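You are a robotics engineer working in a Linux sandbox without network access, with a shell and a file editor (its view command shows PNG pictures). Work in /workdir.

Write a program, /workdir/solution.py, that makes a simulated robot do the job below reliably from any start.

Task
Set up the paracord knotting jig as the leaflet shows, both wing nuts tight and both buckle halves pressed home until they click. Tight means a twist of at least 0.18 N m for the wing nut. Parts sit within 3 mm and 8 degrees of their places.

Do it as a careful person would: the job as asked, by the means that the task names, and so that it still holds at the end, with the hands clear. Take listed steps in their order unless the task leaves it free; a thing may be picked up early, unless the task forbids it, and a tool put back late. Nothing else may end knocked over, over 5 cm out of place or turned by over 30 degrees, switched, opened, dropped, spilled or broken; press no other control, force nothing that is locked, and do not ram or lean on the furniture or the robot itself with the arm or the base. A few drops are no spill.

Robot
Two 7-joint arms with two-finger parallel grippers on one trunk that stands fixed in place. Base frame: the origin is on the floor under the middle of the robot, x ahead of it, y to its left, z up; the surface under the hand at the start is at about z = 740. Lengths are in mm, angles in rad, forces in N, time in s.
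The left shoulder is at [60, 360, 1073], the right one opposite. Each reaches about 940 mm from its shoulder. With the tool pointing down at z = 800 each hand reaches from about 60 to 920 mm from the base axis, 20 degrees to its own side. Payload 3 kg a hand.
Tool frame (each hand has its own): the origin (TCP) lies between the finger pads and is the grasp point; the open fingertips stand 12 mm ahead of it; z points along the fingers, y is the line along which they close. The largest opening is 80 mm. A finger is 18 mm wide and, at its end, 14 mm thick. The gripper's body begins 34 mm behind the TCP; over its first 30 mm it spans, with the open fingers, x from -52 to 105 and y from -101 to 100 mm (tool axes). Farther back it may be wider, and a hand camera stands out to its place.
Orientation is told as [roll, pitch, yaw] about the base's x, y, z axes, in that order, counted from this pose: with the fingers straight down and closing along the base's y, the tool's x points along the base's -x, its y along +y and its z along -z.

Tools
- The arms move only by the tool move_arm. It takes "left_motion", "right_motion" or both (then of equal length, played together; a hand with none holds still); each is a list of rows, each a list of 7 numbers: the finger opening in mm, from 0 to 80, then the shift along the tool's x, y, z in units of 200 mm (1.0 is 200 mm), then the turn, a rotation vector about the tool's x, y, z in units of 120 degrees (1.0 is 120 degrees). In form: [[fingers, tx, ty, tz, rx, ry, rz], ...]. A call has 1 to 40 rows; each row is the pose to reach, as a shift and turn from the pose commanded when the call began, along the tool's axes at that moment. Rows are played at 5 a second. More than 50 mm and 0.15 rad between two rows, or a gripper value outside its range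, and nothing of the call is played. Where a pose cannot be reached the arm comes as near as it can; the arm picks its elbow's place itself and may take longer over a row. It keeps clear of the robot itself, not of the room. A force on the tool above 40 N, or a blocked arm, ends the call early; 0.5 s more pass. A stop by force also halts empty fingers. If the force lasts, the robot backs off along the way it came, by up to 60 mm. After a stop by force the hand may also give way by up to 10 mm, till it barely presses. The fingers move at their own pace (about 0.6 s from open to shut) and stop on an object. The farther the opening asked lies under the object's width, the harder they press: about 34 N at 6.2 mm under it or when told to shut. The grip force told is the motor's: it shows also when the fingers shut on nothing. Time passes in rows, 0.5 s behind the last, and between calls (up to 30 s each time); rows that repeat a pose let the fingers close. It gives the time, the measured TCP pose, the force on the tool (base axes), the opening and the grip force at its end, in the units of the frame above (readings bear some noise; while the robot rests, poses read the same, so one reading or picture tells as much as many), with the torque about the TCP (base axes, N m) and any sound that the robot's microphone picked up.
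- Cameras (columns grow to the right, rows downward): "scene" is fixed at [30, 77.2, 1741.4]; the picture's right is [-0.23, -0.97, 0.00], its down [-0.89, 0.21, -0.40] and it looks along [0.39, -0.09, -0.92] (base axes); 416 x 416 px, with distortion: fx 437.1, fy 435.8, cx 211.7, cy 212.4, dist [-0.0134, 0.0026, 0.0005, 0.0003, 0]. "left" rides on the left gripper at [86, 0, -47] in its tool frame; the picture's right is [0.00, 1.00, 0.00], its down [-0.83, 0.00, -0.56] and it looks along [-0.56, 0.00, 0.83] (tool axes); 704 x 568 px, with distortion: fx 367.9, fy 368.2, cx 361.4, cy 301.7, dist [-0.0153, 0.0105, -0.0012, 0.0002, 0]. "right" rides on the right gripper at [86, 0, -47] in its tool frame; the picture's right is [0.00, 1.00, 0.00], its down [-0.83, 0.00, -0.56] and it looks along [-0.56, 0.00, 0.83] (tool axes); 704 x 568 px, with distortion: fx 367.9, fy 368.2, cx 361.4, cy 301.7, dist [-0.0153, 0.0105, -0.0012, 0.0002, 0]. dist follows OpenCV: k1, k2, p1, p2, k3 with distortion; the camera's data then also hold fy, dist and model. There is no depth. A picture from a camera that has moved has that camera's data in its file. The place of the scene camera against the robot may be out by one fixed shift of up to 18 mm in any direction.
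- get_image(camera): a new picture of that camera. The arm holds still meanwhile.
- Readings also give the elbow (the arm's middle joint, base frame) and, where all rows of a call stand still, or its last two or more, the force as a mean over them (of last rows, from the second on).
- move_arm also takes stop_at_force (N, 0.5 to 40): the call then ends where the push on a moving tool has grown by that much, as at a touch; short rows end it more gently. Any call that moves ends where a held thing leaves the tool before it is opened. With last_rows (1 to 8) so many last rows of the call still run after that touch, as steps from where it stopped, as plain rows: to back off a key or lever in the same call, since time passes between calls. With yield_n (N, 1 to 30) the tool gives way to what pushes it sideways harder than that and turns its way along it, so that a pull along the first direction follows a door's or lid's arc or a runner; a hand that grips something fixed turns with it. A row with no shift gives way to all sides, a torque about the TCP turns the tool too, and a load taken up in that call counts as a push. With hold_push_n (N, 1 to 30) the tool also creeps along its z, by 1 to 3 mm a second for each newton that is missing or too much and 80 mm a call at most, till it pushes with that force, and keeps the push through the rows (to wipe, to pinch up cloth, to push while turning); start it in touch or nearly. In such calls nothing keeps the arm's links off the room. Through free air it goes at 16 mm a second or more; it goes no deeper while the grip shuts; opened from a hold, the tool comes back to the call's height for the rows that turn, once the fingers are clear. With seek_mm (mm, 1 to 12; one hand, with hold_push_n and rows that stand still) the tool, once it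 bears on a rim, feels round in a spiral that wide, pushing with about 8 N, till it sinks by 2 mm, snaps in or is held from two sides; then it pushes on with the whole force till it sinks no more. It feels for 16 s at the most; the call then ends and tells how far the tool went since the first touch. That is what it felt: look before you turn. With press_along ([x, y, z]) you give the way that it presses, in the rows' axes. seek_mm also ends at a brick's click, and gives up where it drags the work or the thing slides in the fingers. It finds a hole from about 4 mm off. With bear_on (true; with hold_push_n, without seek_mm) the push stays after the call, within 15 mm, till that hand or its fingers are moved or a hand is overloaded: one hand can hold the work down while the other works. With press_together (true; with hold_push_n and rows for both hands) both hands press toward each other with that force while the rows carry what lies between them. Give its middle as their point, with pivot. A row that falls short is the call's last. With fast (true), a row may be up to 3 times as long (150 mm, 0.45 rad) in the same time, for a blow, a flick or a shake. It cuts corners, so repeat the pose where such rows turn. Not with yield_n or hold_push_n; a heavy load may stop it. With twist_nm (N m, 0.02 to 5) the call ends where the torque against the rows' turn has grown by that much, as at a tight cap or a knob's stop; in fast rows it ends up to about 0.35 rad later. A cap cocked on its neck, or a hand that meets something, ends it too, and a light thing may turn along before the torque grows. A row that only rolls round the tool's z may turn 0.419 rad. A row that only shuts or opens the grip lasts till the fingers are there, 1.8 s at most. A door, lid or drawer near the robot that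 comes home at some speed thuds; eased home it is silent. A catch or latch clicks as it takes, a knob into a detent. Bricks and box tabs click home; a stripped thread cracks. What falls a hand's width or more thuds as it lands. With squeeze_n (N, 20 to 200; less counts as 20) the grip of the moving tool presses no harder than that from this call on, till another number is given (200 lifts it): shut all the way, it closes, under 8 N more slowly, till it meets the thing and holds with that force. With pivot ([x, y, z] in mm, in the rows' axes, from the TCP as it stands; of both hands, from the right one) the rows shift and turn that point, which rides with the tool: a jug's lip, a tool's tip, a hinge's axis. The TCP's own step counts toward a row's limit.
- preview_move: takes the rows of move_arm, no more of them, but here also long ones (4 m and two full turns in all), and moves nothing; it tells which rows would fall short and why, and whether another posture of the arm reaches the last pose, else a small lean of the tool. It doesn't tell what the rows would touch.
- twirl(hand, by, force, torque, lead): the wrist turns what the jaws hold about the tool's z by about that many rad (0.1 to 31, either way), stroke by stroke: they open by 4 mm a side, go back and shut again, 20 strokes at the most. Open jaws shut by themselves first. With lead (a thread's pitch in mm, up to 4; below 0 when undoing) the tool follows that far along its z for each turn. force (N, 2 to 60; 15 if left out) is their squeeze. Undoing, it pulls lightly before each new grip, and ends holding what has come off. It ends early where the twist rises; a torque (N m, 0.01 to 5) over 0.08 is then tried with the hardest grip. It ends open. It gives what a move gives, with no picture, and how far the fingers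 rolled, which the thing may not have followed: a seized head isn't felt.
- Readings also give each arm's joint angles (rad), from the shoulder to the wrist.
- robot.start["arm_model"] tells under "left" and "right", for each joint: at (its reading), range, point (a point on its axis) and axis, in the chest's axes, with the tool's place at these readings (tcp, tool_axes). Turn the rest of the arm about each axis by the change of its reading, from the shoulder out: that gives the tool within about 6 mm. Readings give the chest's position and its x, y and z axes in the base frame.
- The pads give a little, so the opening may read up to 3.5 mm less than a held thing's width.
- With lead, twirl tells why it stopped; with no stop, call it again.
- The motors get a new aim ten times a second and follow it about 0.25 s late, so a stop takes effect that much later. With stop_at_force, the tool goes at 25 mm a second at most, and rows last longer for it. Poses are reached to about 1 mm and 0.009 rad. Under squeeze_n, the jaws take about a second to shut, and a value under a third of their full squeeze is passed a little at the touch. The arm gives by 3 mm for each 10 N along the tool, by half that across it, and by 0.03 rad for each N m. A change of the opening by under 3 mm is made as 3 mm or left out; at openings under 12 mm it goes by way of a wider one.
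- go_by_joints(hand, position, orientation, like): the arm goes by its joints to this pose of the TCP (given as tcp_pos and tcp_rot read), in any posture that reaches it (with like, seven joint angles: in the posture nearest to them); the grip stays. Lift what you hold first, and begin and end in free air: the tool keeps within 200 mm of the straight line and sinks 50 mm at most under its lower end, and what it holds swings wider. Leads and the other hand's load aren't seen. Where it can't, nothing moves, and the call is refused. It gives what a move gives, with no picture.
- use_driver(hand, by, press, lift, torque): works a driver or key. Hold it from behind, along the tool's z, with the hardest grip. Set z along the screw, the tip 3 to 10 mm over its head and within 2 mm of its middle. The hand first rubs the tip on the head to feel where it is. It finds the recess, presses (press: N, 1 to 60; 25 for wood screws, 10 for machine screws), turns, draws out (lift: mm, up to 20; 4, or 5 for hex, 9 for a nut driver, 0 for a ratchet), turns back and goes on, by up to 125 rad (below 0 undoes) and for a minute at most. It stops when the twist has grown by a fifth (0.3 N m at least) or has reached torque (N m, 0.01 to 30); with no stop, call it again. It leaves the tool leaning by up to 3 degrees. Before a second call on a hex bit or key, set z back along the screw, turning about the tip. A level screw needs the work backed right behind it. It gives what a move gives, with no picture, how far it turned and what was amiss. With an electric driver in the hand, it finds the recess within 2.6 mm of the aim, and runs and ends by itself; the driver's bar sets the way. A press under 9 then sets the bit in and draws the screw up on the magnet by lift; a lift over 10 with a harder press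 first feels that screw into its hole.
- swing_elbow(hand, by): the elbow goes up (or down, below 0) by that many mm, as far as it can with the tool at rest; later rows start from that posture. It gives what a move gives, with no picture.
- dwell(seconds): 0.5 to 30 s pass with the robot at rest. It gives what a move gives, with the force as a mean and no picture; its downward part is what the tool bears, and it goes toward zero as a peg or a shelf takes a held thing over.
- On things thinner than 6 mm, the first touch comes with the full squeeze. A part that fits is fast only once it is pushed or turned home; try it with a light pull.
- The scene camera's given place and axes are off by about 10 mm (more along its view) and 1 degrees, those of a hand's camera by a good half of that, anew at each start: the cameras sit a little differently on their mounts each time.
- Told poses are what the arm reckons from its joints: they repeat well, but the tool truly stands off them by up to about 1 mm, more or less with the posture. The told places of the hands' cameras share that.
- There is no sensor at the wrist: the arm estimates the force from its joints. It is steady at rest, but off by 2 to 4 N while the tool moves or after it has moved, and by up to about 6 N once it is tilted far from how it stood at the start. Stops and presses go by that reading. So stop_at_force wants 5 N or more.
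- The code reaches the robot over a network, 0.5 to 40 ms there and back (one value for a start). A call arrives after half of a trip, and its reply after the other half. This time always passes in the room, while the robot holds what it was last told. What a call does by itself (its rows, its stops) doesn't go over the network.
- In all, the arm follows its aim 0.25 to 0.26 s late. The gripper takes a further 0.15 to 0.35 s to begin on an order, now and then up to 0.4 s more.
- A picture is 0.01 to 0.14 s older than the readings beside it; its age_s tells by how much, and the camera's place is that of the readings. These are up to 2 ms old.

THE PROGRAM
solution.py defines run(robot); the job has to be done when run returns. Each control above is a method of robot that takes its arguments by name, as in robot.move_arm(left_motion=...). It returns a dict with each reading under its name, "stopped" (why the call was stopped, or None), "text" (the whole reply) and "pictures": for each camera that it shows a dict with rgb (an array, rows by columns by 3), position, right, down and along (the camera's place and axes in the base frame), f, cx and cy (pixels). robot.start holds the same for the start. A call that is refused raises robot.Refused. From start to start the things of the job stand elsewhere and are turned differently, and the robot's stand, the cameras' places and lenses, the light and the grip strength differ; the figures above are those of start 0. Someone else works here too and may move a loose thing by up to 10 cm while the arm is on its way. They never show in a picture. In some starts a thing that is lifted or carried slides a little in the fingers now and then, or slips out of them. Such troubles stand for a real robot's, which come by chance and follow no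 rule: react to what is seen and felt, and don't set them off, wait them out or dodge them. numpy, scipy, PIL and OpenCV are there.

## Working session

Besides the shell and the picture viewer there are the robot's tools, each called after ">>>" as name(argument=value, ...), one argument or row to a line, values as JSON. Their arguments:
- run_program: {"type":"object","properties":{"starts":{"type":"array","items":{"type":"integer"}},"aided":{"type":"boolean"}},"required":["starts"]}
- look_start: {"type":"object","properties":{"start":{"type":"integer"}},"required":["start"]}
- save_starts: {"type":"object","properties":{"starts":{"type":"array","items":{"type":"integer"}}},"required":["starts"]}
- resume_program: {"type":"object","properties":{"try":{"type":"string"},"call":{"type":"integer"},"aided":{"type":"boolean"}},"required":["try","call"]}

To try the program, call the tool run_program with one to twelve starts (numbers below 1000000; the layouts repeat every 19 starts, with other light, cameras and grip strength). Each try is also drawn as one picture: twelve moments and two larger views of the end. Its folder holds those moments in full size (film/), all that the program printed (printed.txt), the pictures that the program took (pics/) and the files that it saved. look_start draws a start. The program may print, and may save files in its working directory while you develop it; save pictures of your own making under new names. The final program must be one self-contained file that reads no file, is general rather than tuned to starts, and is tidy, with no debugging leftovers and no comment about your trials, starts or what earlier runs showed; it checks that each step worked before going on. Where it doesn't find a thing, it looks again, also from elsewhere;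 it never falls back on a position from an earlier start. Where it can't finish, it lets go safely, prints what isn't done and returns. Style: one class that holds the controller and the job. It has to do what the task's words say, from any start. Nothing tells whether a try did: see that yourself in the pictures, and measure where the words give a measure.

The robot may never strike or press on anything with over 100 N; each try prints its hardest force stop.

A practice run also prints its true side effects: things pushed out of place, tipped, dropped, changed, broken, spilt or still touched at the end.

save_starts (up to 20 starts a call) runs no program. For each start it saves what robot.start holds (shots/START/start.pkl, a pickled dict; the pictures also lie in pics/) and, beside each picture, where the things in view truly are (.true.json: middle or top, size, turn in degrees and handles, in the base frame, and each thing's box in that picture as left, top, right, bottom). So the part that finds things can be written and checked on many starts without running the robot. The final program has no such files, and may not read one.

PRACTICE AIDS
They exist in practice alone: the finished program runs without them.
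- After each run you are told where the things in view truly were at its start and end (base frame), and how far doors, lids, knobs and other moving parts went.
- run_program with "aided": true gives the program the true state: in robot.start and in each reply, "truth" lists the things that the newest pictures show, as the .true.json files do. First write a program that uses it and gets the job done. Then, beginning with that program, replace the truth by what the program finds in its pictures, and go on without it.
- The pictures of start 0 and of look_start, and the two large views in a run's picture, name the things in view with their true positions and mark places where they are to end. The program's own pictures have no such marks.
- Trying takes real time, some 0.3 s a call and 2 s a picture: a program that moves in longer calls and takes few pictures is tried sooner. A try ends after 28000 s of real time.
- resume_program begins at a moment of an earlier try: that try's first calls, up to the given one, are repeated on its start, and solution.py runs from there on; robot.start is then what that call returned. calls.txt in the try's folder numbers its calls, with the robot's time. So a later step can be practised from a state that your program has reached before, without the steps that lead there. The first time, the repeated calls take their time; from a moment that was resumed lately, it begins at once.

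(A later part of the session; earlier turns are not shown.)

```bash
cd /workdir && cat src/a_geom.py src/d_parts.py src/h_space.py
```

```text
import re
from contextlib import suppress
from functools import cache
from itertools import product
from types import SimpleNamespace as Record

import cv2
import numpy as np
from scipy.ndimage import gaussian_filter
from scipy.spatial import ConvexHull
from scipy.spatial.transform import Rotation

# ---------------------------------------------------------------- poses (4 x 4, mm)

X, Y, Z = np.eye(3)
TOOL_DOWN = np.diag([-1.0, 1.0, -1.0])


def pose(position=(0, 0, 0), turn=(0, 0, 0)):
    """A pose from a position and a rotation vector or matrix."""
    turn = np.asarray(turn, float)
    result = np.eye(4)
    result[:3, :3] = turn if turn.ndim == 2 else Rotation.from_rotvec(turn).as_matrix()
    result[:3, 3] = position
    return result


def flat(x, y, z, yaw=0.0):
    return pose((x, y, z), Z * yaw)


def inverse(T):
    return np.linalg.inv(T)


def apply(T, points):
    return np.asarray(points, float) @ T[:3, :3].T + T[:3, 3]


def moved(T, shift):
    return pose(T[:3, 3] + shift, T[:3, :3])


def turn_of(T):
    return Rotation.from_matrix(T[:3, :3]).as_rotvec()


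def yaw_of(T):
    return np.arctan2(T[1, 0], T[0, 0])


def wrap(angle, period=2 * np.pi):
    return (angle + period / 2) % period - period / 2


def norm(v):
    return np.linalg.norm(v, axis=-1)


def unit(v):
    return v / np.maximum(norm(v), 1e-9)[..., None]


def changed(record, **fields):
    return Record(**{**vars(record), **fields})


def other_than(records, *left_out):
    return [record for record in records if not any(record is other for other in left_out)]


def tool_pose(position, yaw=0.0, lean=0.0):
    """The tool pointing down; a lean above 0 lowers its camera side."""
    return flat(*position, yaw) @ pose(turn=TOOL_DOWN) @ pose(turn=-Y * lean)


# ---------------------------------------------------------------- the jig (origins on the parts' undersides, z up)

def both(half):
    return -half, half


TABLE = 740.0
STUDS = {"red": -175.0, "blue": 73.0}
STUD_Y, STUD_HEIGHT = -22.0, 44.0
PEG_HOLES, FID_HOLE, HOLE_Y = (-160.0, -105.0, -50.0, 5.0), 60.0, 38.0
POCKET_X, BOARD_HEIGHT = 150.0, 20.0
BOARD_HALF, RACK_HALF = np.array([200.0, 55.0]), np.array([105.0, 48.0])
ROD_PLACES = [(i * 14.5, j * 14.5) for i in (1, -1) for j in (1, -1)]

BOARD = shape(
    [box(both(200), both(55), (-18.4, 0))]
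    + [lathe([(0, 2.9), (43, 2.9)], x, STUD_Y) for x in STUDS.values()]
    + [lathe([(0, 2.9), (11, 2.9)], x, STUD_Y) for x in (STUDS["red"] + 30, STUDS["blue"] - 30)],
    [circle(x, HOLE_Y, 0, 4.2) for x in PEG_HOLES]
    + [circle(FID_HOLE, HOLE_Y, 0, 3.4), rectangle(-60, 14.1, 0, 260.2, 12.2), rectangle(POCKET_X, 0, 0, 57.2, 57.2)],
    step=2.5)

RULER = shape([box((-191, 71), (7.5, 20.7), (-1, 0))], step=300)
RACK = shape([box(both(105), both(48), (-BOARD_HEIGHT, 0))], step=2.5)
RACK_HOLES = {"rod": [(x, y) for x in (-75.5, -25, 25, 75.5) for y in both(24)], "fid": [(75, 20), (-75, -20)]}
LEAFLET = shape([apply(pose(turn=Y * 0.56), box((0, 3), both(212), (0, 300)))], step=4)
STAND = shape([*LEAFLET.pieces, box((0, 185), both(212), (0, 3))], step=4)
STAND_COVER = shape([piece * (1, 1.03, 1) for piece in STAND.pieces], step=400)
SURROUNDINGS = [shape([piece], step=4000) for piece in (  # from the foot of the leaflet, behind the board's middle
    box(both(2000), both(2000), (-40, 0)),  # the bench
    box((196, 400), both(2000), (0, 2000)),  # the wall, with its light switch
    box((-330, 195), (-2000, -550), (0, 70)), box((-20, 195), (-2000, -550), (0, 270)))]  # the next workplace


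def prongs(x, zs):
    return [box((x - 2.1, x + 2.1), (y - 2, y + 2), zs) for y in (-8.7, 0, 8.7)]


def strap_loop(z):
    sides = [box(both(3.6), (sign * 11.7, sign * 14.8), (z, z + 6)) for sign in (1, -1)]
    return sides + [box(both(3.4), both(14.8), (z + 6, z + 10.6))]


def square_plate(half, height, hole, *more):
    return shape([box(both(half), both(half), (0, height))], [circle(*p, height, hole) for p in ROD_PLACES] + [*more])


END_BLOCK, MATE_X = box(both(43.9), both(19.9), (0, 26)), 33.0
END_HOLES = [circle(x, 0, 26, 3.6) for x in (-28, 2)]
WING = [(6.5, 2.5), (15.0, 6.9), (17.7, 19.1), (12.0, 20.0), (6.5, 9.0)]
BODIES = {
    "red block": shape([END_BLOCK, box((27.9, 38.1), both(14.8), (26, 45.8))],
                       END_HOLES + [rectangle(MATE_X, 0, 45.8, 6.6, 23.4)]),
    "blue block": shape([END_BLOCK, box((27.9, 38.1), both(14.8), (26, 30)), *prongs(MATE_X, (30, 47.7))], END_HOLES),
    "collar": shape([lathe([(0, 10.05), (1, 11.05), (8.7, 11.05), (9.7, 10.05)])], [circle(0, 0, 9, 3.5)], 1.0),
    "wing nut": shape([lathe([(0, 7.4), (11, 7.4)])]
                      + [np.array([(x, sign * r, z) for r, z in WING for x in both(1.5)]) for sign in (1, -1)],
                      [circle(0, 0, 11, 3.2)], 1.0),
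    "orange buckle": shape([box(both(5.2), both(14.8), (16.5, 26.2)), *prongs(0, (0, 16.5)), *strap_loop(26.2)], step=1.0),
    "purple buckle": shape([box(both(5.2), both(14.8), zs) for zs in ((0, 18.3), (18.3, 21.8))] + strap_loop(21.8),
                           [rectangle(0, 0, 0, 6.6, 23.2)[::-1]], 1.0),
    "rod block": square_plate(28, 36, 5.45, circle(0, 0, 36, 6.05)),
    "ball": shape([lathe([(14.25 * (1 - np.cos(a)), 14.25 * np.sin(a) + 0.01) for a in np.linspace(0, np.pi, 13)])]),
    "rod": shape([lathe([(0, 3.2), (1.8, 5), (82.7, 5)]), lathe([(82.7, 3), (94, 3), (95.4, 1.85)])]),
    "spacer": square_plate(25, 10, 3.75),
    "peg": shape([lathe([(0, 2.25), (1.6, 3.85), (15.2, 3.85)]), lathe([(15.2, 6.85), (17.8, 6.85), (22.3, 4.8)]),
                  lathe([(22.3, 4.8), (27.3, 4.8)]),
                  lathe([(27.3, 4.8), (30.5, 6.85), (38.6, 6.85), (40.7, 4.9)])], [circle(0, 0, 40.7, 4.9)], 1.0),
    "fid": shape([lathe([(0, 1.5), (1.4, 2.9), (66, 2.9), (79.7, 0.85)])]),
}


def rest(body, turn, period, level=0.0, seat=0.0):
    """A way to lie: the part's pose over its middle on the ground, its extent and the turn that repeats it.

    Level is the height at which its colour shows best from above, seat how deep it stands in a rack's hole."""
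    corners = apply(pose(turn=turn), np.vstack(body.pieces))
    low, high = corners.min(0), corners.max(0)
    volumes = np.array([ConvexHull(piece).volume for piece in body.pieces])
    bulky = [piece for piece, share in zip(body.pieces, volumes / volumes.max()) if share > 0.045]
    core, skin = (np.vstack([scale * piece[::1 + len(piece) // 9] + (1 - scale) * piece.mean(0) for piece in bulky])
                  for scale in (0.55, 0.92))
    return Record(pose=pose([*-(low + high)[:2] / 2, -low[2] - seat], turn), size=high - low, period=period, seat=seat,
                  upright=not np.any(turn), rolled=bool(abs(pose(turn=turn)[2, 1]) > 0.25),
                  level=(level or 0.7 * (high - low)[2]) - seat, body=only(body, body.points[:, 2] >= seat - 0.1),
                  core=core[core[:, 2] >= seat], skin=skin)


def make_kind(name, count, tone, level, period, rolls=(), seat=0.0):
    """A kind of part. It may stand in a rack or on the ground, or lie on its side, rolled by one of these angles."""
    body = BODIES[name]
    standing = rest(body, Z * 0, period, level)
    lying = [rest(body, turn_of(pose(turn=Y * np.pi / 2) @ pose(turn=Z * roll)), 2 * np.pi) for roll in rolls]
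    return Record(name=name, count=count, tone=tone, body=body, period=period, standing=standing, lying=[*lying, None][0],
                  rests=[rest(body, Z * 0, period, level, seat)] * (seat > 0) + [standing, *lying])


KINDS = {kind.name: kind for kind in [
    make_kind("red block", 1, "red", 22, 2 * np.pi),
    make_kind("blue block", 1, "blue", 22, 2 * np.pi),
    make_kind("collar", 2, "white", 8, 0),
    make_kind("wing nut", 2, "steel", 14, np.pi, [0, 0.17, -0.17, 0.34, -0.34]),
    make_kind("orange buckle", 1, "red", 32, np.pi, [0], 15),
    make_kind("purple buckle", 1, "purple", 27, np.pi, [0], 15),
    make_kind("rod block", 1, "dark wood", 30, np.pi / 2),
    make_kind("ball", 1, "yellow", 17, 0),
    make_kind("rod", 4, "steel", 89, 0, [0], 15),
    make_kind("spacer", 1, "black", 8, np.pi / 2),
    make_kind("peg", 4, "yellow", 37, 0, [0], 15),
    make_kind("fid", 1, "green", 60, 0, [0], 15),
]}
SEARCH_ORDER = ["red block", "blue block", "rod block", "spacer", "ball", "collar", "orange buckle", "purple buckle",
                "peg", "fid", "rod", "wing nut"]  # the plainest first


# ---------------------------------------------------------------- room to move

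SHOULDER = np.array([60.0, 360.0, 1073.0])
UPPER_ARM, FOREARM = 326.6, 392.8
PARKING, EASY_POSTURE = np.array([320.0, 500.0, 1050.0]), [0, -0.6, 0, 2.6, 0, 1.0, 0]
ROLL_RANGE, WRIST_BACK, ARM_FOLDED, ARM_STRAIGHT = 2.75, -0.45, 210.0, 708.0


@cache
def hand_shape(opening):
    """The hand in the tool frame. The finger ends are cut short, since they have to come near the ground."""
    pieces = [np.vstack([box(both(22), both(102), [-34]), box(both(33), both(103), (-50, -105))]),
              box((-53, -30), both(22), (-46, -100)),
              np.vstack([box([30], both(25), (-44, -100)), box([106], both(25), (-57, -100))]),
              lathe([(-100, 55), (-300, 60)])[::2]]
    for sign in (1, -1):
        y = lambda outer: (sign * opening / 2, sign * (opening / 2 + outer))
        pieces += [box(both(9), y(14), (-6, 8)), np.vstack([box(both(9), y(15), [-6]), box(both(12), y(34), [-34])])]
    return shape(pieces, step=7)


def distance(body, T, points):
    """How far the nearest of the points lies outside the body."""
    over = apply(inverse(T), points) @ body.planes[:, :3].T + body.planes[:, 3]
    return np.maximum.reduceat(over, body.starts, axis=1).min(initial=999.0)


def gaps(body, T, obstacles):
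    """The body's gap to each obstacle (body, pose) that is near."""
    mine, result = apply(T, body.sparse), [99.0]
    for other, U in obstacles:
        theirs = apply(U, other.sparse)
        near_them = ((mine > theirs.min(0) - 25) & (mine < theirs.max(0) + 25)).all(1)
        near_me = ((theirs > mine.min(0) - 25) & (theirs < mine.max(0) + 25)).all(1)
        if near_them.any() or near_me.any():
            result.append(min(distance(other, U, mine[near_them]), distance(body, T, theirs[near_me])))
    return np.array(result)


def nearby(obstacles, T):
    """The obstacles that a hand at this place might touch."""
    return [(body, U) for body, U in obstacles if distance(body, U, T[:3, 3] + Z * [[0], [80]]) < 170]


def attitude(side, T):
    """The tool's swing off the vertical (two angles), its yaw, and its roll off the middle of the last joint."""
    axis = np.cross(-Z, T[:3, 2])
    swing = unit(axis) * np.arctan2(norm(axis), -T[2, 2])
    middle = np.arctan2(T[1, 3] - side * SHOULDER[1], T[0, 3] - SHOULDER[0]) - side * np.pi / 4
    roll = wrap(yaw_of(pose(turn=-swing) @ T @ pose(turn=TOOL_DOWN)) - middle)
    return np.array([swing[0], swing[1], middle + roll]), roll


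def between(side, start, end, shift, turn):
    """Poses from start to end at most this far apart, turning the way that the last joint can go."""
    first, last = attitude(side, start)[0], attitude(side, end)[0]
    way = end[:3, 3] - start[:3, 3]
    count = int(np.ceil(max(norm(way) / shift, norm(last - first) / turn, 1)))
    poses = []
    for t in np.arange(1, count + 1) / count:
        angles = first + t * (last - first)
        poses.append(pose(start[:3, 3] + t * way, [*angles[:2], 0]) @ tool_pose((0, 0, 0), angles[2]))
    return poses


def leeway(side, T):
    """How much nearer to the shoulder the wrist could come (mm) and how much farther, and the wrist's bend."""
    flange = T[:3, 3] - 207 * T[:3, 2] - SHOULDER * (1, side, 1)
    wrist = flange - 88 * unit(flange - (flange @ T[:3, 2]) * T[:3, 2])
    length = norm(wrist)
    corner = np.clip((FOREARM ** 2 + length ** 2 - UPPER_ARM ** 2) / (2 * FOREARM * length), -1, 1)
    bend = np.arccos(wrist @ T[:3, 2] / length) - np.arccos(corner) - 0.21
    return min(length - ARM_FOLDED, 200 * (bend - WRIST_BACK)), ARM_STRAIGHT - length, bend


def into_reach(side, T, least=(25, 25)):
    """The pose, moved away from the shoulder or toward it till the arm has that much leeway both ways."""
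    for _ in range(150):
        folded, stretched = np.less(leeway(side, T)[:2], least)
        if folded == stretched:
            break
        T = moved(T, (2 if folded else -2) * unit((T[:3, 3] - SHOULDER * (1, side, 1)) * (1, 1, 0)))
    return T


def above(T, height):
    """The tool drawn up from this pose, in the plane of its pads."""
    return moved(T, height * unit(Z - T[2, 1] * T[:3, 1]))


def strain(side, T):
    """How awkward the pose is for the arm on this side; infinite where it is out of reach."""
    (inward, outward, bend), roll = leeway(side, T), abs(attitude(side, T)[1])
    if min(inward, outward) < 0 or roll > ROLL_RANGE or -side * T[1, 3] > 340:
        return np.inf
    across = max(0, *-side * apply(T, [(0, 0, 0), (0, 0, -180)])[:, 1])
    return 1.5 * np.exp(-outward / 25) + 1.5 * np.exp(-inward / 12) + (4.6 + 4 * T[2, 2]) * np.exp(-bend / 0.3) \
        + 0.6 * (roll / ROLL_RANGE) ** 4 + 4 * np.exp((roll - ROLL_RANGE) / 0.08) \
        + 0.1 * abs(wrap(yaw_of(T) - np.pi)) + across / 500 + (across / 300) ** 4


def turns(period):
    """The turns about its axis after which a part looks the same."""
    return np.array([flat(0, 0, 0, yaw) for yaw in np.arange(0, 2 * np.pi - 0.01, period or np.pi / 12)])
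```

```bash
cd /workdir && cat dev/x6.py dev/x8.py dev/lg.sh dev/tr.sh dev/pics.py dev/d1.py dev/build.py; cat src/i_steps.py
```

```text
def experiment(j):
    j.failures = CFG.get('recover', j.failures)
    j.run()

def experiment(j):
    """resume; stop after CFG['steps'] more steps"""
    j.failures = CFG.get('recover', 0); n = len(j.open_steps()) - CFG.get('steps', 1); do = j.do_step
    def step(s):
        if len(j.open_steps()) <= n: raise StopIteration
        do(s)
    j.do_step = step
    with suppress(StopIteration): j.run()
#!/bin/bash
# lg.sh run from to : compact log
awk -v a=${2:-0} -v b=${3:-99999} '{n=$1; gsub(/\[/,"",n); if (n ~ /^[0-9]+$/) cur=n+0; if (cur>=a && cur<=b) print}' runs/$1/log.txt | grep -v "torque grew\|twist False" | sed 's/stopped in row/row/; s/; the commanded.*//; s/the force on the tool changed by as much as was asked/FORCE/; s/it sank and bears again, or is held from two sides/sank/; s/tool went since the first touch/went/; s/  */ /g; s/\[ /[/g' | cut -c1-${4:-150}
#!/bin/bash
# tr.sh run [before] [after]
for r in runs/$1*; do grep -q ^Trouble $r/log.txt && echo "## $r"; grep -v "torque grew\|twist False\| shows \|heard: thud" $r/log.txt | grep -B${2:-2} -A${3:-0} "^Trouble" | sed 's/stopped in row/row/; s/; the commanded.*//; s/the force on the tool changed by as much as was asked/FORCE/; s/  */ /g; s/\[ /[/g; s/the .* hand did not get there: //' | grep -v "^--" | cut -c1-130; done
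"""pics.py run:call[:depth,radius] ... nearest view at or before the call"""
exec(open('/workdir/dev/d1.py').read())
ims=[]
for a in sys.argv[1:]:
    run,c,*z=a.split(':'); N=notes(run); c=max(n[1] for n in N if n[0]=='view' and n[1]<=int(c)); v=view_of(run,c,N)
    d,r=map(float,z[0].split(',')) if z else (0,0)
    im=draw(v,v.fits,apply(v.tool,(0,0,d)),r=r,z=200/r) if z else cv2.resize(draw(v,v.fits,None,z=1),(496,400)); im=np.ascontiguousarray(im)
    cv2.putText(im,f'{run} {c}',(3,14),0,0.5,(255,255,0)); ims.append(im)
sheet(ims,min(len(ims),4),'/workdir/dev/v/a.png')
exec(open('/workdir/dev/see.py').read().rsplit("\nif __name__",1)[0])
def load(f):
    n,st=_U(open(f,'rb')).load(); j=JigSetter.__new__(JigSetter); j.__dict__.update(st); j.note=lambda *a:None; return j
def nm(b): return next((k for k,v in {**BODIES,'BOARD':BOARD,'RACK':RACK,'STAND':STAND,**dict(zip(('BENCH','WALL','TRAY','LEAF2'),SURROUNDINGS))}.items() if v is b),'hand')
"""build.py <experiment file|final> [checkpoint.pkl] [key=value ...]"""
import sys,glob,base64,re
src=''.join(open(f).read() for f in sorted(glob.glob('/workdir/src/[a-z]_*.py')))
if sys.argv[1]=='final':
    src=''.join(l for l in src.splitlines(True) if not l.strip().startswith('self.note(')).rstrip()+'\n'
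else:
    cfg={}
    for a in sys.argv[2:]:
        if a.endswith('.pkl'): cfg['resume']=base64.b64encode(open(a,'rb').read()).decode()
        else: k,v=a.split('=',1); cfg[k]=eval(v)
    src+=f'\nCFG={cfg!r}\n'+open('/workdir/dev/harness.py').read()+open(sys.argv[1]).read()
compile(src,'solution.py','exec'); open('/workdir/solution.py','w').write(src); print(len(src.splitlines()),'lines')
# ---------------------------------------------------------------- the leaflet's steps, and how each part is held

def make_step(name, base, place, entry, rest=3.0):
    """The part goes to this place on its base. It meets the base entry mm higher, and slides in freely to rest mm."""
    return Record(kind=KINDS[name], base=base, place=place, entry=entry, rest=rest)


ROD_FOOT, PITCH, TIGHT = 16.0, 1.0, 0.3
STEPS = [
    make_step("red block", "board", flat(STUDS["red"] + 28, STUD_Y, 0), STUD_HEIGHT),
    make_step("blue block", "board", flat(STUDS["blue"] - 28, STUD_Y, 0, np.pi), STUD_HEIGHT),
    *[make_step("collar", "board", flat(x, STUD_Y, 26), STUD_HEIGHT - 26) for x in STUDS.values()],
    *[make_step("wing nut", "board", flat(x, STUD_Y, 35), STUD_HEIGHT - 35, 8) for x in STUDS.values()],
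    make_step("orange buckle", "red block", flat(MATE_X, 0, 30.5), 15.3, 10),
    make_step("purple buckle", "blue block", flat(MATE_X, 0, 30), 17.7, 13),
    make_step("rod block", "board", flat(POCKET_X, 0, -14), 14),
    make_step("ball", "rod block", flat(0, 0, 34.7), 2),
    *[make_step("rod", "rod block", flat(x, y, ROD_FOOT), 36 - ROD_FOOT) for x, y in ROD_PLACES],
    make_step("spacer", "rod block", flat(0, 0, ROD_FOOT + 82.7), 12),
    *[make_step("peg", "board", flat(x, HOLE_Y, -14.6), 14) for x in PEG_HOLES[::-1]],
    make_step("fid", "board", flat(FID_HOLE, HOLE_Y, -15), 15),
]
PROBES = 0.8 * np.array([(0, 0), (1, 0), (-1, 0), (0, 1), (0, -1), (1, 1), (-1, -1), (1, -1), (-1, 1)])
TIPPY = "collar", "rod block"  # they turn in the fingers when pressed on a rim
FELT_HOME = "wing nut", "orange buckle", "purple buckle"  # their twist or click tells that they are in place

UPRIGHT_GRIPS = {  # width, then the TCP's places (along the pads, height): those for fitting, and more for carrying
    "red block": (40, [(-24, 22)], [(x, z) for x in (-35, -12, 5, 20, 34) for z in (22, 30)]),
    "collar": (22, [(0, 13)], []),
    "wing nut": (15.5, [(0, 14.5)], []),
    "orange buckle": (10.5, [(0, 31.5)], []),
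    "purple buckle": (10.5, [(0, 24)], []),
    "rod block": (56, [(0, 29), (0, 38)], [(18, 34), (-18, 34)]),
    "ball": (28.5, [(0, 17.5), (0, 22)], []),
    "rod": (10, [(0, 76), (0, 84)], []),
    "spacer": (50, [(0, 13)], [(16, 13), (-16, 13)]),
    "peg": (13.7, [(0, 27), (0, 36)], []),
    "fid": (5.8, [(0, 56), (0, 64)], []),
}
UPRIGHT_GRIPS["blue block"] = UPRIGHT_GRIPS["red block"]
CROSSWISE_GRIPS = {  # on lying parts: width, and the TCP's place along the part; the first is the one to stand it up from
    "wing nut": [(35.4, 20), (35.4, 14), (35.4, 24)],
    "orange buckle": [(30, 17), (30, 25), (30, 34)],
    "purple buckle": [(30, 1.5), (30, 9), (30, 17), (30, 29)],
    "rod": [(10, 42), (10, 20), (10, 66)],
    "peg": [(7.7, 4), (13.7, 24), (13.7, 36)],
    "fid": [(5.8, 24), (5.8, 40), (5.8, 56)],
}
LENGTHWISE_GRIPS = {  # width, and the TCP's places across the part
    "wing nut": (12.6, [0]), "orange buckle": (36.8, [0, 8, -8]), "purple buckle": (32.4, [0, 10, -10]), "peg": (40.7, [0]),
}
LEANS = (0.0, 0.18, -0.18, 0.35, -0.35, 0.52, -0.52, -0.7)
FINGER_ROOMS, WING_ROOM = (10.0, 20.0, 5.0), 32.0
HOVER, SLIDE = 70.0, 20.0  # the height to look from before a grip; how far a load may slide in the fingers


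def lowest_grip(lean):
    """The TCP's height when the finger ends are just clear of the ground."""
    return 1.2 + 12.4 * np.cos(lean) + 9 * abs(np.sin(lean))


def make_grip(tool, width, lean, **more):
    """The tool's pose on a part. The fingers have to open wider than width, and meet the part at narrowest or before."""
    return Record(**{**dict(pose=tool, width=width, narrowest=width, lean=lean, slant=np.eye(4), cost=0.0), **more})


def upright_grip(kind, place, lean, flip, least=0.0):
    """The tool's pose on a standing part: on an end block across its width, on the others across their thickness."""
    yaw = 0.0 if kind.period > np.pi else np.pi / 2
    tool = flat(0, 0, max(place[1], least + lowest_grip(lean)), yaw) @ tool_pose((place[0], 0, 0), np.pi * flip, lean)
    return make_grip(tool, UPRIGHT_GRIPS[kind.name][0], lean, place=place, flip=flip)


def lying_grip(way, width, along, lean, quarter=0, aside=0.0):
    """The tool's pose on a lying part, with the camera toward the part's foot or so many quarter turns from it."""
    tool = tool_pose((along - way.size[0] / 2, aside, lowest_grip(lean)), quarter * np.pi / 2, lean)
    return make_grip(inverse(way.pose) @ tool, width, lean)


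def slanted(grips, axis, angle):
    """The same grips, come at askew about an axis of the part. The fingers turn the part into line as they shut."""
    return [changed(grip, slant=pose(grip.pose[:3, 3], axis * sign * angle) @ pose(-grip.pose[:3, 3]), cost=20 * angle)
            for grip in grips for sign in (1, -1)]


def fitting_grips(kind, places, least=0.0):
    flips = range(1 + (kind.period > np.pi))
    return [upright_grip(kind, place, lean, flip, least) for lean in LEANS for place in places for flip in flips]


def carrying_grips(kind, way):
    """All grips on a part that rests this way."""
    if way.upright:
        grips = fitting_grips(kind, UPRIGHT_GRIPS[kind.name][1] + UPRIGHT_GRIPS[kind.name][2], way.seat)
        by_the_head = [grip for grip in grips if kind.name == "peg" and not way.seat and grip.place[1] > 30]
        return grips + slanted(by_the_head, Y, 0.3) + slanted(by_the_head, Y, 0.55)
    length, asides = LENGTHWISE_GRIPS.get(kind.name, (0, []))
    crosswise = [lying_grip(way, *grip, lean, quarter) for grip in CROSSWISE_GRIPS[kind.name] for lean in LEANS
                 for quarter in (0, 2) if not way.rolled]
    lengthwise = [lying_grip(way, length, length / 2, lean, quarter, aside) for aside in asides for lean in LEANS
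                  for quarter in (1, 3)]
    return crosswise + lengthwise + slanted(crosswise * ("buckle" in kind.name), X, 0.25)


def rough_grips(part):
    """Grips from all sides, for a part that lies awkwardly. It turns as it will when the fingers shut."""
    points, grips = apply(part.pose, part.kind.body.points), []
    middle = apply(part.pose, part.way.core.mean(0))
    axis = np.linalg.svd(points - middle, full_matrices=False)[2][0]
    spots = [along for along in np.arange(-3, 4) * 14.0 if abs(along) < np.ptp(points @ axis) / 2 - 4]
    yaws = np.arange(0, part.way.period or 0.1, np.pi / 12)
    for along, yaw, lean, tilt in product(spots, yaws, (0, 0.35, -0.35, -0.7), (0, 0.2, -0.2, 0.4, -0.4)):
        tool = tool_pose(middle + along * axis, yaw, lean) @ pose(turn=X * tilt)
        local = apply(inverse(tool), points)
        local = local[abs(local[:, 0]) < 8]
        if len(local) == 0 or np.ptp(local[:, 1]) > 66:
            continue
        width, across = np.ptp(local[:, 1]), (local[:, 1].min() + local[:, 1].max()) / 2
        ends = apply(tool, box(both(9), across + np.array(both(width / 2 + 17)), [12.4]))
        for lift in (1.2, 7.0):
            depth = (apply(tool, local)[:, 2].min() + lift - ends[:, 2].min()) / tool[2, 2]
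            reached = local[local[:, 2] < depth + 11, 1]
            if len(reached) and np.ptp(reached) > 0.98 * width:
                cost = 6 + width / 6 + 8 * abs(tilt) + abs(along) / 12 + lift / 3
                grips.append(make_grip(inverse(part.pose) @ tool @ pose((0, across, depth)), width, lean, narrowest=5.0, cost=cost))
    return sorted(grips, key=lambda grip: grip.cost)


def giving_grips(kind):
    """The grips on a lying part that leave its head to the other hand."""
    leans = {"orange buckle": (0.3, 0.42, 0.2), "purple buckle": (0.0,)}.get(kind.name, (0.0, 0.18))
    return [lying_grip(kind.lying, *CROSSWISE_GRIPS[kind.name][0], lean) for lean in leans]


def tipping_grips(way):
    """The grips on a lying nut, each with the tilt that is left when the hand has leant over as far as it can."""
    if way.rolled:  # the fingers have to reach the wing that rests on the ground
        grip = lying_grip(way, 34.5, 17, 0.18, 2)
        return [(changed(grip, pose=grip.pose @ pose(Z * 0.8), cost=3.0), np.pi / 2 - 0.18 - 0.88)]
    return [(lying_grip(way, *CROSSWISE_GRIPS["wing nut"][0], lean, 2 * (lean >= 0)),
             np.pi / 2 - abs(lean) - (0.88 if lean >= 0 else 0.62)) for lean in (0.18, 0.35, 0.5, -0.44, -0.6, -0.78, 0)]


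def let_go_poses(plan, way):
    """How to hold a part that is let go of, against its pose at rest: level or else as it lay; a nut that is stood up at a tilt."""
    if plan.tilt:
        return [pose(Z * 7 * np.sin(plan.tilt), Y * plan.tilt)]
    ground = plan.part.pose @ inverse(plan.part.way.pose)
    askew = pose(turn=-Z * yaw_of(ground)) @ pose(turn=ground[:3, :3]) @ plan.part.way.pose
    askew = moved(askew, -Z * apply(askew, plan.part.kind.body.sparse)[:, 2].min())
    return [np.eye(4), inverse(way.pose) @ askew]
```

```bash
cd /workdir && for s in 76 77 78 82 85 87 91 92; do echo "== $s"; grep -n -i "trouble" runs/047_start$s/log.txt | head -20; done; ls runs | tail -12
```

```text
== 76
7:Trouble: the right arm cannot reach far enough
55:Trouble: the right arm cannot reach far enough
82:Trouble: no clear way for the right hand
87:Trouble: no clear way for the right hand
92:Trouble: no clear way for the right hand
97:Trouble: no clear way for the right hand
102:Trouble: no clear way for the right hand
195:Trouble: the right arm cannot reach far enough
== 77
35:Trouble: the right arm cannot reach far enough
62:Trouble: the left hand did not get there: stopped in row 3 (left hand): the held thing left the tool; the commanded pose is now the measured one
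== 78
33:Trouble: the right arm cannot reach far enough
73:Trouble: the right arm cannot reach far enough
160:Trouble: the right arm cannot reach far enough
== 82
56:Trouble: the right hand did not get there: stopped in row 12 (right hand): the held thing left the tool; the commanded pose is now the measured one
62:Trouble: the right hand did not get there: stopped in row 3 (right hand): the held thing left the tool; the commanded pose is now the measured one
122:Trouble: the left hand did not get there: stopped in row 13 (left hand): the held thing left the tool; the commanded pose is now the measured one
== 85
6:Trouble: the left hand did not get there: stopped in row 3 (left hand): the held thing left the tool; the commanded pose is now the measured one
13:Trouble: the right arm cannot reach far enough
47:Trouble: the left arm cannot reach far enough
99:Trouble: the left hand did not get there: stopped in row 2 (left hand): the held thing left the tool; the commanded pose is now the measured one
157:Trouble: the right hand did not get there: stopped in row 9 (right hand): the held thing left the tool; the commanded pose is now the measured one
172:Trouble: the right hand did not get there: stopped in row 5 (right hand): the force on the tool changed by as much as was asked; the commanded pose now lies on the row's line, as far along as the tool got
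188:Trouble: the right hand missed the peg
== 87
46:Trouble: the right hand missed the wing nut
74:Trouble: the fingers met something on the way to the purple buckle
== 91
6:Trouble: the left hand did not get there: stopped in row 13 (left hand): the held thing left the tool; the commanded pose is now the measured one
12:Trouble: the right hand did not get there: stopped in row 3 (right hand): the held thing left the tool; the commanded pose is now the measured one
== 92
24:Trouble: the collar was not found
32:Trouble: the collar was not found
40:Trouble: the collar was not found
48:Trouble: the collar was not found
54:Trouble: the collar was not found
74:Trouble: no collar could be taken
86:Trouble: the collar was not found
94:Trouble: the collar was not found
043_start70
044_start70
045_start70
046_start70
047_start76
047_start77
047_start78
047_start82
047_start85
047_start87
047_start91
047_start92
```

```bash
cd /workdir && cat dev/harness.py; cat dev/t31.py; sed -n 1,12p runs/047_start76/log.txt | cut -c1-220; sed -n 50,110p runs/047_start76/log.txt | cut -c1-200
```

```text
# ================================================================ dev harness
import pickle, io, base64, time, traceback
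np.set_printoptions(precision=2, suppress=True, linewidth=200)
_IDS = {id(k): ('k', n) for n, k in KINDS.items()}
_IDS.update({id(w): ('w', n, i) for n, k in KINDS.items() for i, w in enumerate(k.rests)})
_IDS.update({id(s): ('s', i) for i, s in enumerate(STEPS)})
class _P(pickle.Pickler):
    def persistent_id(s, o): return _IDS.get(id(o))
class _U(pickle.Unpickler):
    def persistent_load(s, p): return KINDS[p[1]] if p[0] == 'k' else STEPS[p[1]] if p[0] == 's' else KINDS[p[1]].rests[p[2]]
class Proxy:
    def __init__(s, r, n=0): s.r, s.n, s.start, s.Refused, s.truth, s.t, s.stops = r, n, r.start, r.Refused, None, 0, ''; s.J=[]
    def __getattr__(s, name):
        def f(**kw):
            s.n += 1; out = getattr(s.r, name)(**kw); s.t = out.get('time_s', s.t)
            txt = out.get('text', '')
            extra = [l for l in txt.split('\n') if l and 'joints allow' not in l and 'every row is' not in l and not l.startswith(('time_s', 'left_', 'right_', 'chest')) and name != 'get_image' and l != s.stops and not l.startswith('hardest press')]
            s.stops = next((l for l in txt.split('\n') if l.startswith('stops so far')), s.stops)
            if extra and 'FORCE' not in ''.join(extra).replace('the force on the tool changed by as much as was asked','FORCE'): print(f'   [{s.n} {name}]', ' / '.join(extra).replace('the force on the tool changed by as much as was asked','FORCE').split('; the commanded')[0][:260])
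            if name!='get_image' and 'left_tcp_pos' in out: s.J.append((s.n,[[out[f'{h}_{k}'] for k in ('tcp_pos','tcp_rot','joint angles','contact_force')] for h in ('left','right')]))
            if out.get('truth') is not None: s.truth = out['truth']
            return out
        return f
KNOWN = ('text', 'stopped', 'time_s', 'pictures', 'truth')
class Dev(JigSetter):
    def __init__(s, robot):
        s.notes = []
        if CFG.get('resume'):
            n, st = _U(io.BytesIO(base64.b64decode(CFG['resume']))).load(); s.failures = 0; s.__dict__.update(st); s.robot = Proxy(robot, n); vars(s.scene).setdefault('last_seen', []); [setattr(h, 'home', tool_pose(PARKING * (1, h.side, 1))) for h in s.hands]
        else: super().__init__(Proxy(robot))
    def checkpoint(s):
        b = io.BytesIO(); _P(b).dump((s.robot.n, {k: v for k, v in s.__dict__.items() if k not in ('robot', 'notes', 'last_shows', 'do_step')}))
        open(f'ck{s.robot.n}.pkl', 'wb').write(b.getvalue()); s.save()
    def save(s):
        with open('notes.pkl', 'wb') as f: _P(f).dump(s.notes+[('joints',0,s.robot.J)])
    def look(s, hand, opening=None):
        v = super().look(hand, opening); v.call = s.robot.n; v.hand = hand.name
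        s.notes.append(('view', v.call, hand.name, v.tool, v.told, v.camera, v.opening, s.robot.truth)); return v
    def say(s, *a): print(f'{s.robot.n:4d} {s.robot.t:6.1f}', *a, flush=True)
    def note(s, tag, *a):
        if tag in ('load', 'base', 'check', 'board'):
            if tag == 'load' or a[0] < 0.5 or norm(a[1][:3, 3]) > (2.5 if tag == 'board' else 0.7): s.say(tag, round(a[0], 2), a[1][:3, 3], np.degrees(turn_of(a[1])).round(1), *[round(x, 1) for x in a[2:] if isinstance(x, float)])
        elif tag == 'shows':
            s.notes.append(('shows', a[4].call, *a[:4])); s.last_shows = a
        elif tag == 'confirm':
            if a[0] < 0.5 or norm(a[1]) > 3 or not a[2]: s.say(tag, round(a[0], 2), a[1], a[2])
        elif tag == 'plan':
            p = a[0]
            if p.cost < np.inf: s.say('plan', p.part.kind.name, p.part.pose[:3, 3].round(), p.hand.name, 'cost %.2f lean %.2f' % (p.cost, p.grip.lean), 'yaw %.2f' % attitude(p.hand.side, p.part.pose @ p.turn @ p.grip.pose)[0][2])
            else: s.say('no plan')
        else: s.say(tag, *[np.round(x, 2) if isinstance(x, (float, np.ndarray, np.floating)) else x for x in a])
    def gauge_base(s, view, step):
        T = super().gauge_base(view, step); hand = s.hands[view.hand == 'right']
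        s.notes.append(('fit', view.call, [(hand.held.kind.name, view.tool @ hand.held.pose)] if hand.held else [])); s.notes[-1][2].append((step.base, T)); return T
    def do_step(s, step):
        s.checkpoint(); s.say('==', [t is step for t in STEPS].index(True), step.kind.name); s.last_shows = None; super().do_step(step)
        a = s.last_shows; s.last_shows = None
        if a: s.say('shows', round(a[1], 2), round(a[2], 2), a[3][:3, 3].round(1), np.degrees(turn_of(a[3])).round(1))
    def take_stock(j, views):
        super().take_stock(views); j.say('stock', j.scene.board[:2, 3].round(), len(j.scene.racks), ' '.join(f'{p.kind.name[:3]}{getattr(p,"score",0)*100:.0f}' for p in j.loose), 'MISSING', [k.name for k in KINDS.values() if j.missing(k)])
    def check_places(s, views, parts):
        s.notes.append(('fitted', views[-1].call, [v.call for v in views], s.scene.board, [(p.step, p.pose) for p in s.fitted])); super().check_places(views, parts)
    def recover(s):
        s.checkpoint(); super().recover()
    def state(s, hand, tag=''):
        s.say(tag, hand.name, s.tool(hand)[:3, 3], 'F', s.read(hand, 'contact_force'), 'T', s.read(hand, 'wrist_torque'), 'w', s.read(hand, 'gripper_width'), s.read(hand, 'gripper_force'))
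def run(robot):
    job = Dev(robot)
    import contextlib, sys
    with open('log.txt', 'w') as f, contextlib.redirect_stdout(f):
        try: experiment(job)
        except Exception: print('CRASH', traceback.format_exc()[-700:])
    job.save()
    L = open('log.txt').read().splitlines()
    print('\n'.join(L if CFG.get('verbose') else [l[:130] for l in L if l.startswith(('Trouble', 'CRASH', 'Not done')) or 'leant' in l][:9] + [f'{job.robot.n} calls {job.robot.t} s, fitted {len(job.fitted)}']))
exec(open('/workdir/dev/d1.py').read())
for a in sys.argv[1:]:
    run,ck=a.split(':'); j=load(f'/workdir/runs/{run}/ck{ck}.pkl'); t=time.time(); j.mishaps=[]
    p=j.plan_fetch(j.open_steps()[0]); T=p.put.pose@p.grip.pose
    print(a,p.hand.name,'pick',round(p.cost,1),'lean',p.grip.lean,'tilt',round(p.tilt,2),'put',round(p.put.cost,1),T[:3,3].round(),T[:3,2].round(2),'leeway',np.round(leeway(p.hand.side,T),2),'roll',round(attitude(p.hand.side,T)[1],2),'strain',round(strain(p.hand.side,T),2),round(time.time()-t))
   6    6.2 found 0.54 0.45 [646.57 -24.94 740.  ]
  60   63.9 stock [560. -25.] 2 red73 blu68 rod69 spa64 bal59 col60 col60 ora67 pur61 peg66 peg64 peg60 peg57 fid52 rod66 rod65 rod62 rod57 win63 win62 MISSING []
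  60   63.9 == 0 red block
  60   63.9 plan red block [355. 149. 740.] right cost 2.05 lean 0.00 yaw 3.84
   [61 preview_move] right hand would fall short: row 24, 25, 26, 27, 28, 29 (row 24: joint 7 at its end (1 is at the shoulder); short by 3.0 mm and 1.03 rad; another posture of the arm reaches the last pose)
   [64 preview_move] right hand would fall short: row 24, 25, 26, 27, 28, 29 (row 24: joint 7 at its end (1 is at the shoulder); short by 3.0 mm and 1.117 rad; another posture of the arm reaches the last pose)
Trouble: the right arm cannot reach far enough
 101  133.0 place red block 0.05 [ 2.12 -0.5  38.  ]
 101  133.0 stock [560. -25.] 2 red76 blu63 rod62 spa57 bal60 col64 col58 ora63 pur63 peg67 peg63 peg63 peg49 fid75 rod72 rod62 rod59 rod59 win61 win58 MISSING []
 101  133.0 == 0 red block
 101  133.0 plan red block [355. 150. 740.] left cost 3.45 lean -0.18 yaw 0.69
 117  184.9 load 0.84 [-0.39  0.05  0.35] [ 0.1 -0.3 -0.1] 0.5
 312  562.9 strokes 11
 315  564.9 == 5 wing nut
 315  564.9 plan wing nut [467. -69. 748.] right cost 16.78 lean 0.00 yaw -0.26
   [329 preview_move] right hand would fall short: row 25, 26, 27, 28, 29, 30 (row 25: joint 7 at its end (1 is at the shoulder); short by 1.0 mm and 1.449 rad; another posture of the arm reaches the 
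   [332 preview_move] right hand would fall short: row 24, 25 (row 24: joint 7 at its end (1 is at the shoulder); short by 5.0 mm and 1.187 rad; another posture of the arm reaches the last pose)
Trouble: the right arm cannot reach far enough
 379  655.7 place wing nut 0.24 [-2.72  3.23  0.  ]
 379  655.7 stock [558. -32.] 2 rod65 spa56 bal59 ora65 pur57 peg65 peg64 peg63 peg51 fid78 rod69 rod68 rod63 rod56 win55 MISSING []
 379  655.7 == 5 wing nut
 379  655.7 plan wing nut [401. 112. 748.] left cost 12.31 lean 0.18 yaw -2.11
 400  715.3 plan wing nut [388.  78. 740.] right cost 2.52 lean 0.00 yaw 1.57
 416  743.9 load 0.5 [ 1.71 -0.04 -1.69] [-0.  -0.2  0.3] -2.4
 420  750.9 mouth True 6.16
 420  750.9 lower 6.16 [ 0.15 -0.35 -6.16]
   [493 move_arm] stopped in row 3 (right hand): the torque grew by the amount asked
 494  945.6 twist False 0.81
   [495 move_arm] stopped in row 5 (right hand): the torque grew by the amount asked
   [496 move_arm] stopped in row 3 (right hand): the torque grew by the amount asked
 496  948.2 twist True 0.26
 497  949.4 strokes 11
 500  951.4 == 6 orange buckle
 500  951.4 plan orange buckle [ 585. -260.  745.] right cost 2.43 lean 0.00 yaw 1.35
 515  975.9 plan orange buckle [399. 134. 745.] left cost 6.12 lean 0.20 yaw -1.05
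 532  998.4 load 0.68 [ 0.51  0.11 -0.6 ] [ 0.  -0.3 -0.1] -0.7
 546 1018.7 load 0.56 [ 1.04 -0.21 -0.2 ] [-0.   0.5  0.2] -0.9
 550 1026.1 mouth False 10.77
 551 1027.7 lower 0.17 [-0.81  0.13 -0.16]
   [552 move_arm] heard: snap
 552 1029.5 press 18 True -0.93 [-3.8, -4.7, 18.5]
 553 1031.2 unload -0.93 [1.7, 0.6, 2.3]
 557 1034.6 == 7 purple buckle
 557 1034.6 plan purple buckle [ 669. -257.  745.] right cost 10.16 lean -0.35 yaw -1.43
Trouble: no clear way for the right hand
 598 1087.2 place purple buckle 0.07 [-3.43  0.79  6.  ]
 598 1087.2 stock [558. -32.] 2 rod66 spa59 bal60 pur56 peg67 peg67 peg64 peg55 fid78 rod70 rod64 rod63 rod59 MISSING []
 598 1087.2 == 7 purple buckle
 598 1087.2 plan purple buckle [ 668. -257.  745.] right cost 10.10 lean 0.35 yaw 1.72
Trouble: no clear way for the right hand
 639 1159.5 place purple buckle 0.09 [-1.97 -2.85  0.  ]
 639 1159.5 stock [558. -32.] 2 rod64 spa56 bal64 peg67 peg63 peg59 peg57 fid74 rod71 rod68 rod62 rod55 pur55 MISSING []
 639 1159.5 == 7 purple buckle
 639 1159.5 plan purple buckle [ 668. -257.  745.] right cost 12.99 lean -0.18 yaw -1.40
Trouble: no clear way for the right hand
 680 1231.8 place purple buckle 0.06 [2.18 0.95 0.  ]
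 680 1231.8 stock [558. -32.] 2 rod66 spa58 bal57 pur64 peg68 peg67 peg63 peg55 fid79 rod71 rod71 rod71 rod64 MISSING []
 680 1231.8 == 7 purple buckle
 680 1231.8 plan purple buckle [ 669. -257.  745.] right cost 13.80 lean 0.18 yaw 1.71
Trouble: no clear way for the right hand
 721 1304.4 place purple buckle 0.08 [-4.24 -2.43  0.  ]
 721 1304.4 stock [557. -32.] 2 rod62 spa60 bal60 peg66 peg64 peg61 peg56 fid73 rod69 rod69 rod68 rod64 pur53 MISSING []
 721 1304.4 == 7 purple buckle
 721 1304.4 plan purple buckle [ 668. -257.  745.] right cost 20.71 lean 0.35 yaw 1.74
Trouble: no clear way for the right hand
 762 1379.7 place purple buckle 0.07 [-2.78  1.32  4.  ]
 762 1379.7 stock [558. -32.] 2 rod63 spa57 bal60 peg65 peg64 peg64 peg49 fid78 rod70 rod66 rod63 rod59 pur55 MISSING []
 762 1379.7 == 7 purple buckle
 762 1379.7 plan purple buckle [ 668. -257.  745.] right cost 12.62 lean -0.35 yaw -1.68
 779 1436.8 plan purple buckle [392. 118. 745.] left cost 2.80 lean 0.00 yaw 0.00
 795 1459.4 load 0.67 [-0.96  0.21  0.5 ] [-0.  -0.7  0. ] 1.1
 809 1484.6 load 0.52 [ 2.33 -0.18 -1.19] [-0.2 -0.1  0.1] -2.6
 809 1484.6 base 0.68 [-0.42  0.57 -0.34] [0.  0.  0.1]
```

```bash
cd /workdir && ls runs/047_start76 | head -30; grep -n "preview" runs/047_start76/calls.txt | head -5 | cut -c1-400
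```

```text
calls.txt
ck1004.pkl
ck101.pkl
ck1025.pkl
ck1048.pkl
ck1071.pkl
ck1093.pkl
ck1110.pkl
ck1157.pkl
ck124.pkl
ck153.pkl
ck183.pkl
ck206.pkl
ck315.pkl
ck332.pkl
ck379.pkl
ck500.pkl
ck557.pkl
ck598.pkl
ck60.pkl
ck639.pkl
ck64.pkl
ck680.pkl
ck721.pkl
ck762.pkl
ck818.pkl
ck859.pkl
ck882.pkl
ck909.pkl
ck932.pkl
7:7 13.1 s preview_move
10:10 16.7 s preview_move
14:14 20.0 s preview_move
18:18 22.8 s preview_move
22:22 28.6 s preview_move
```

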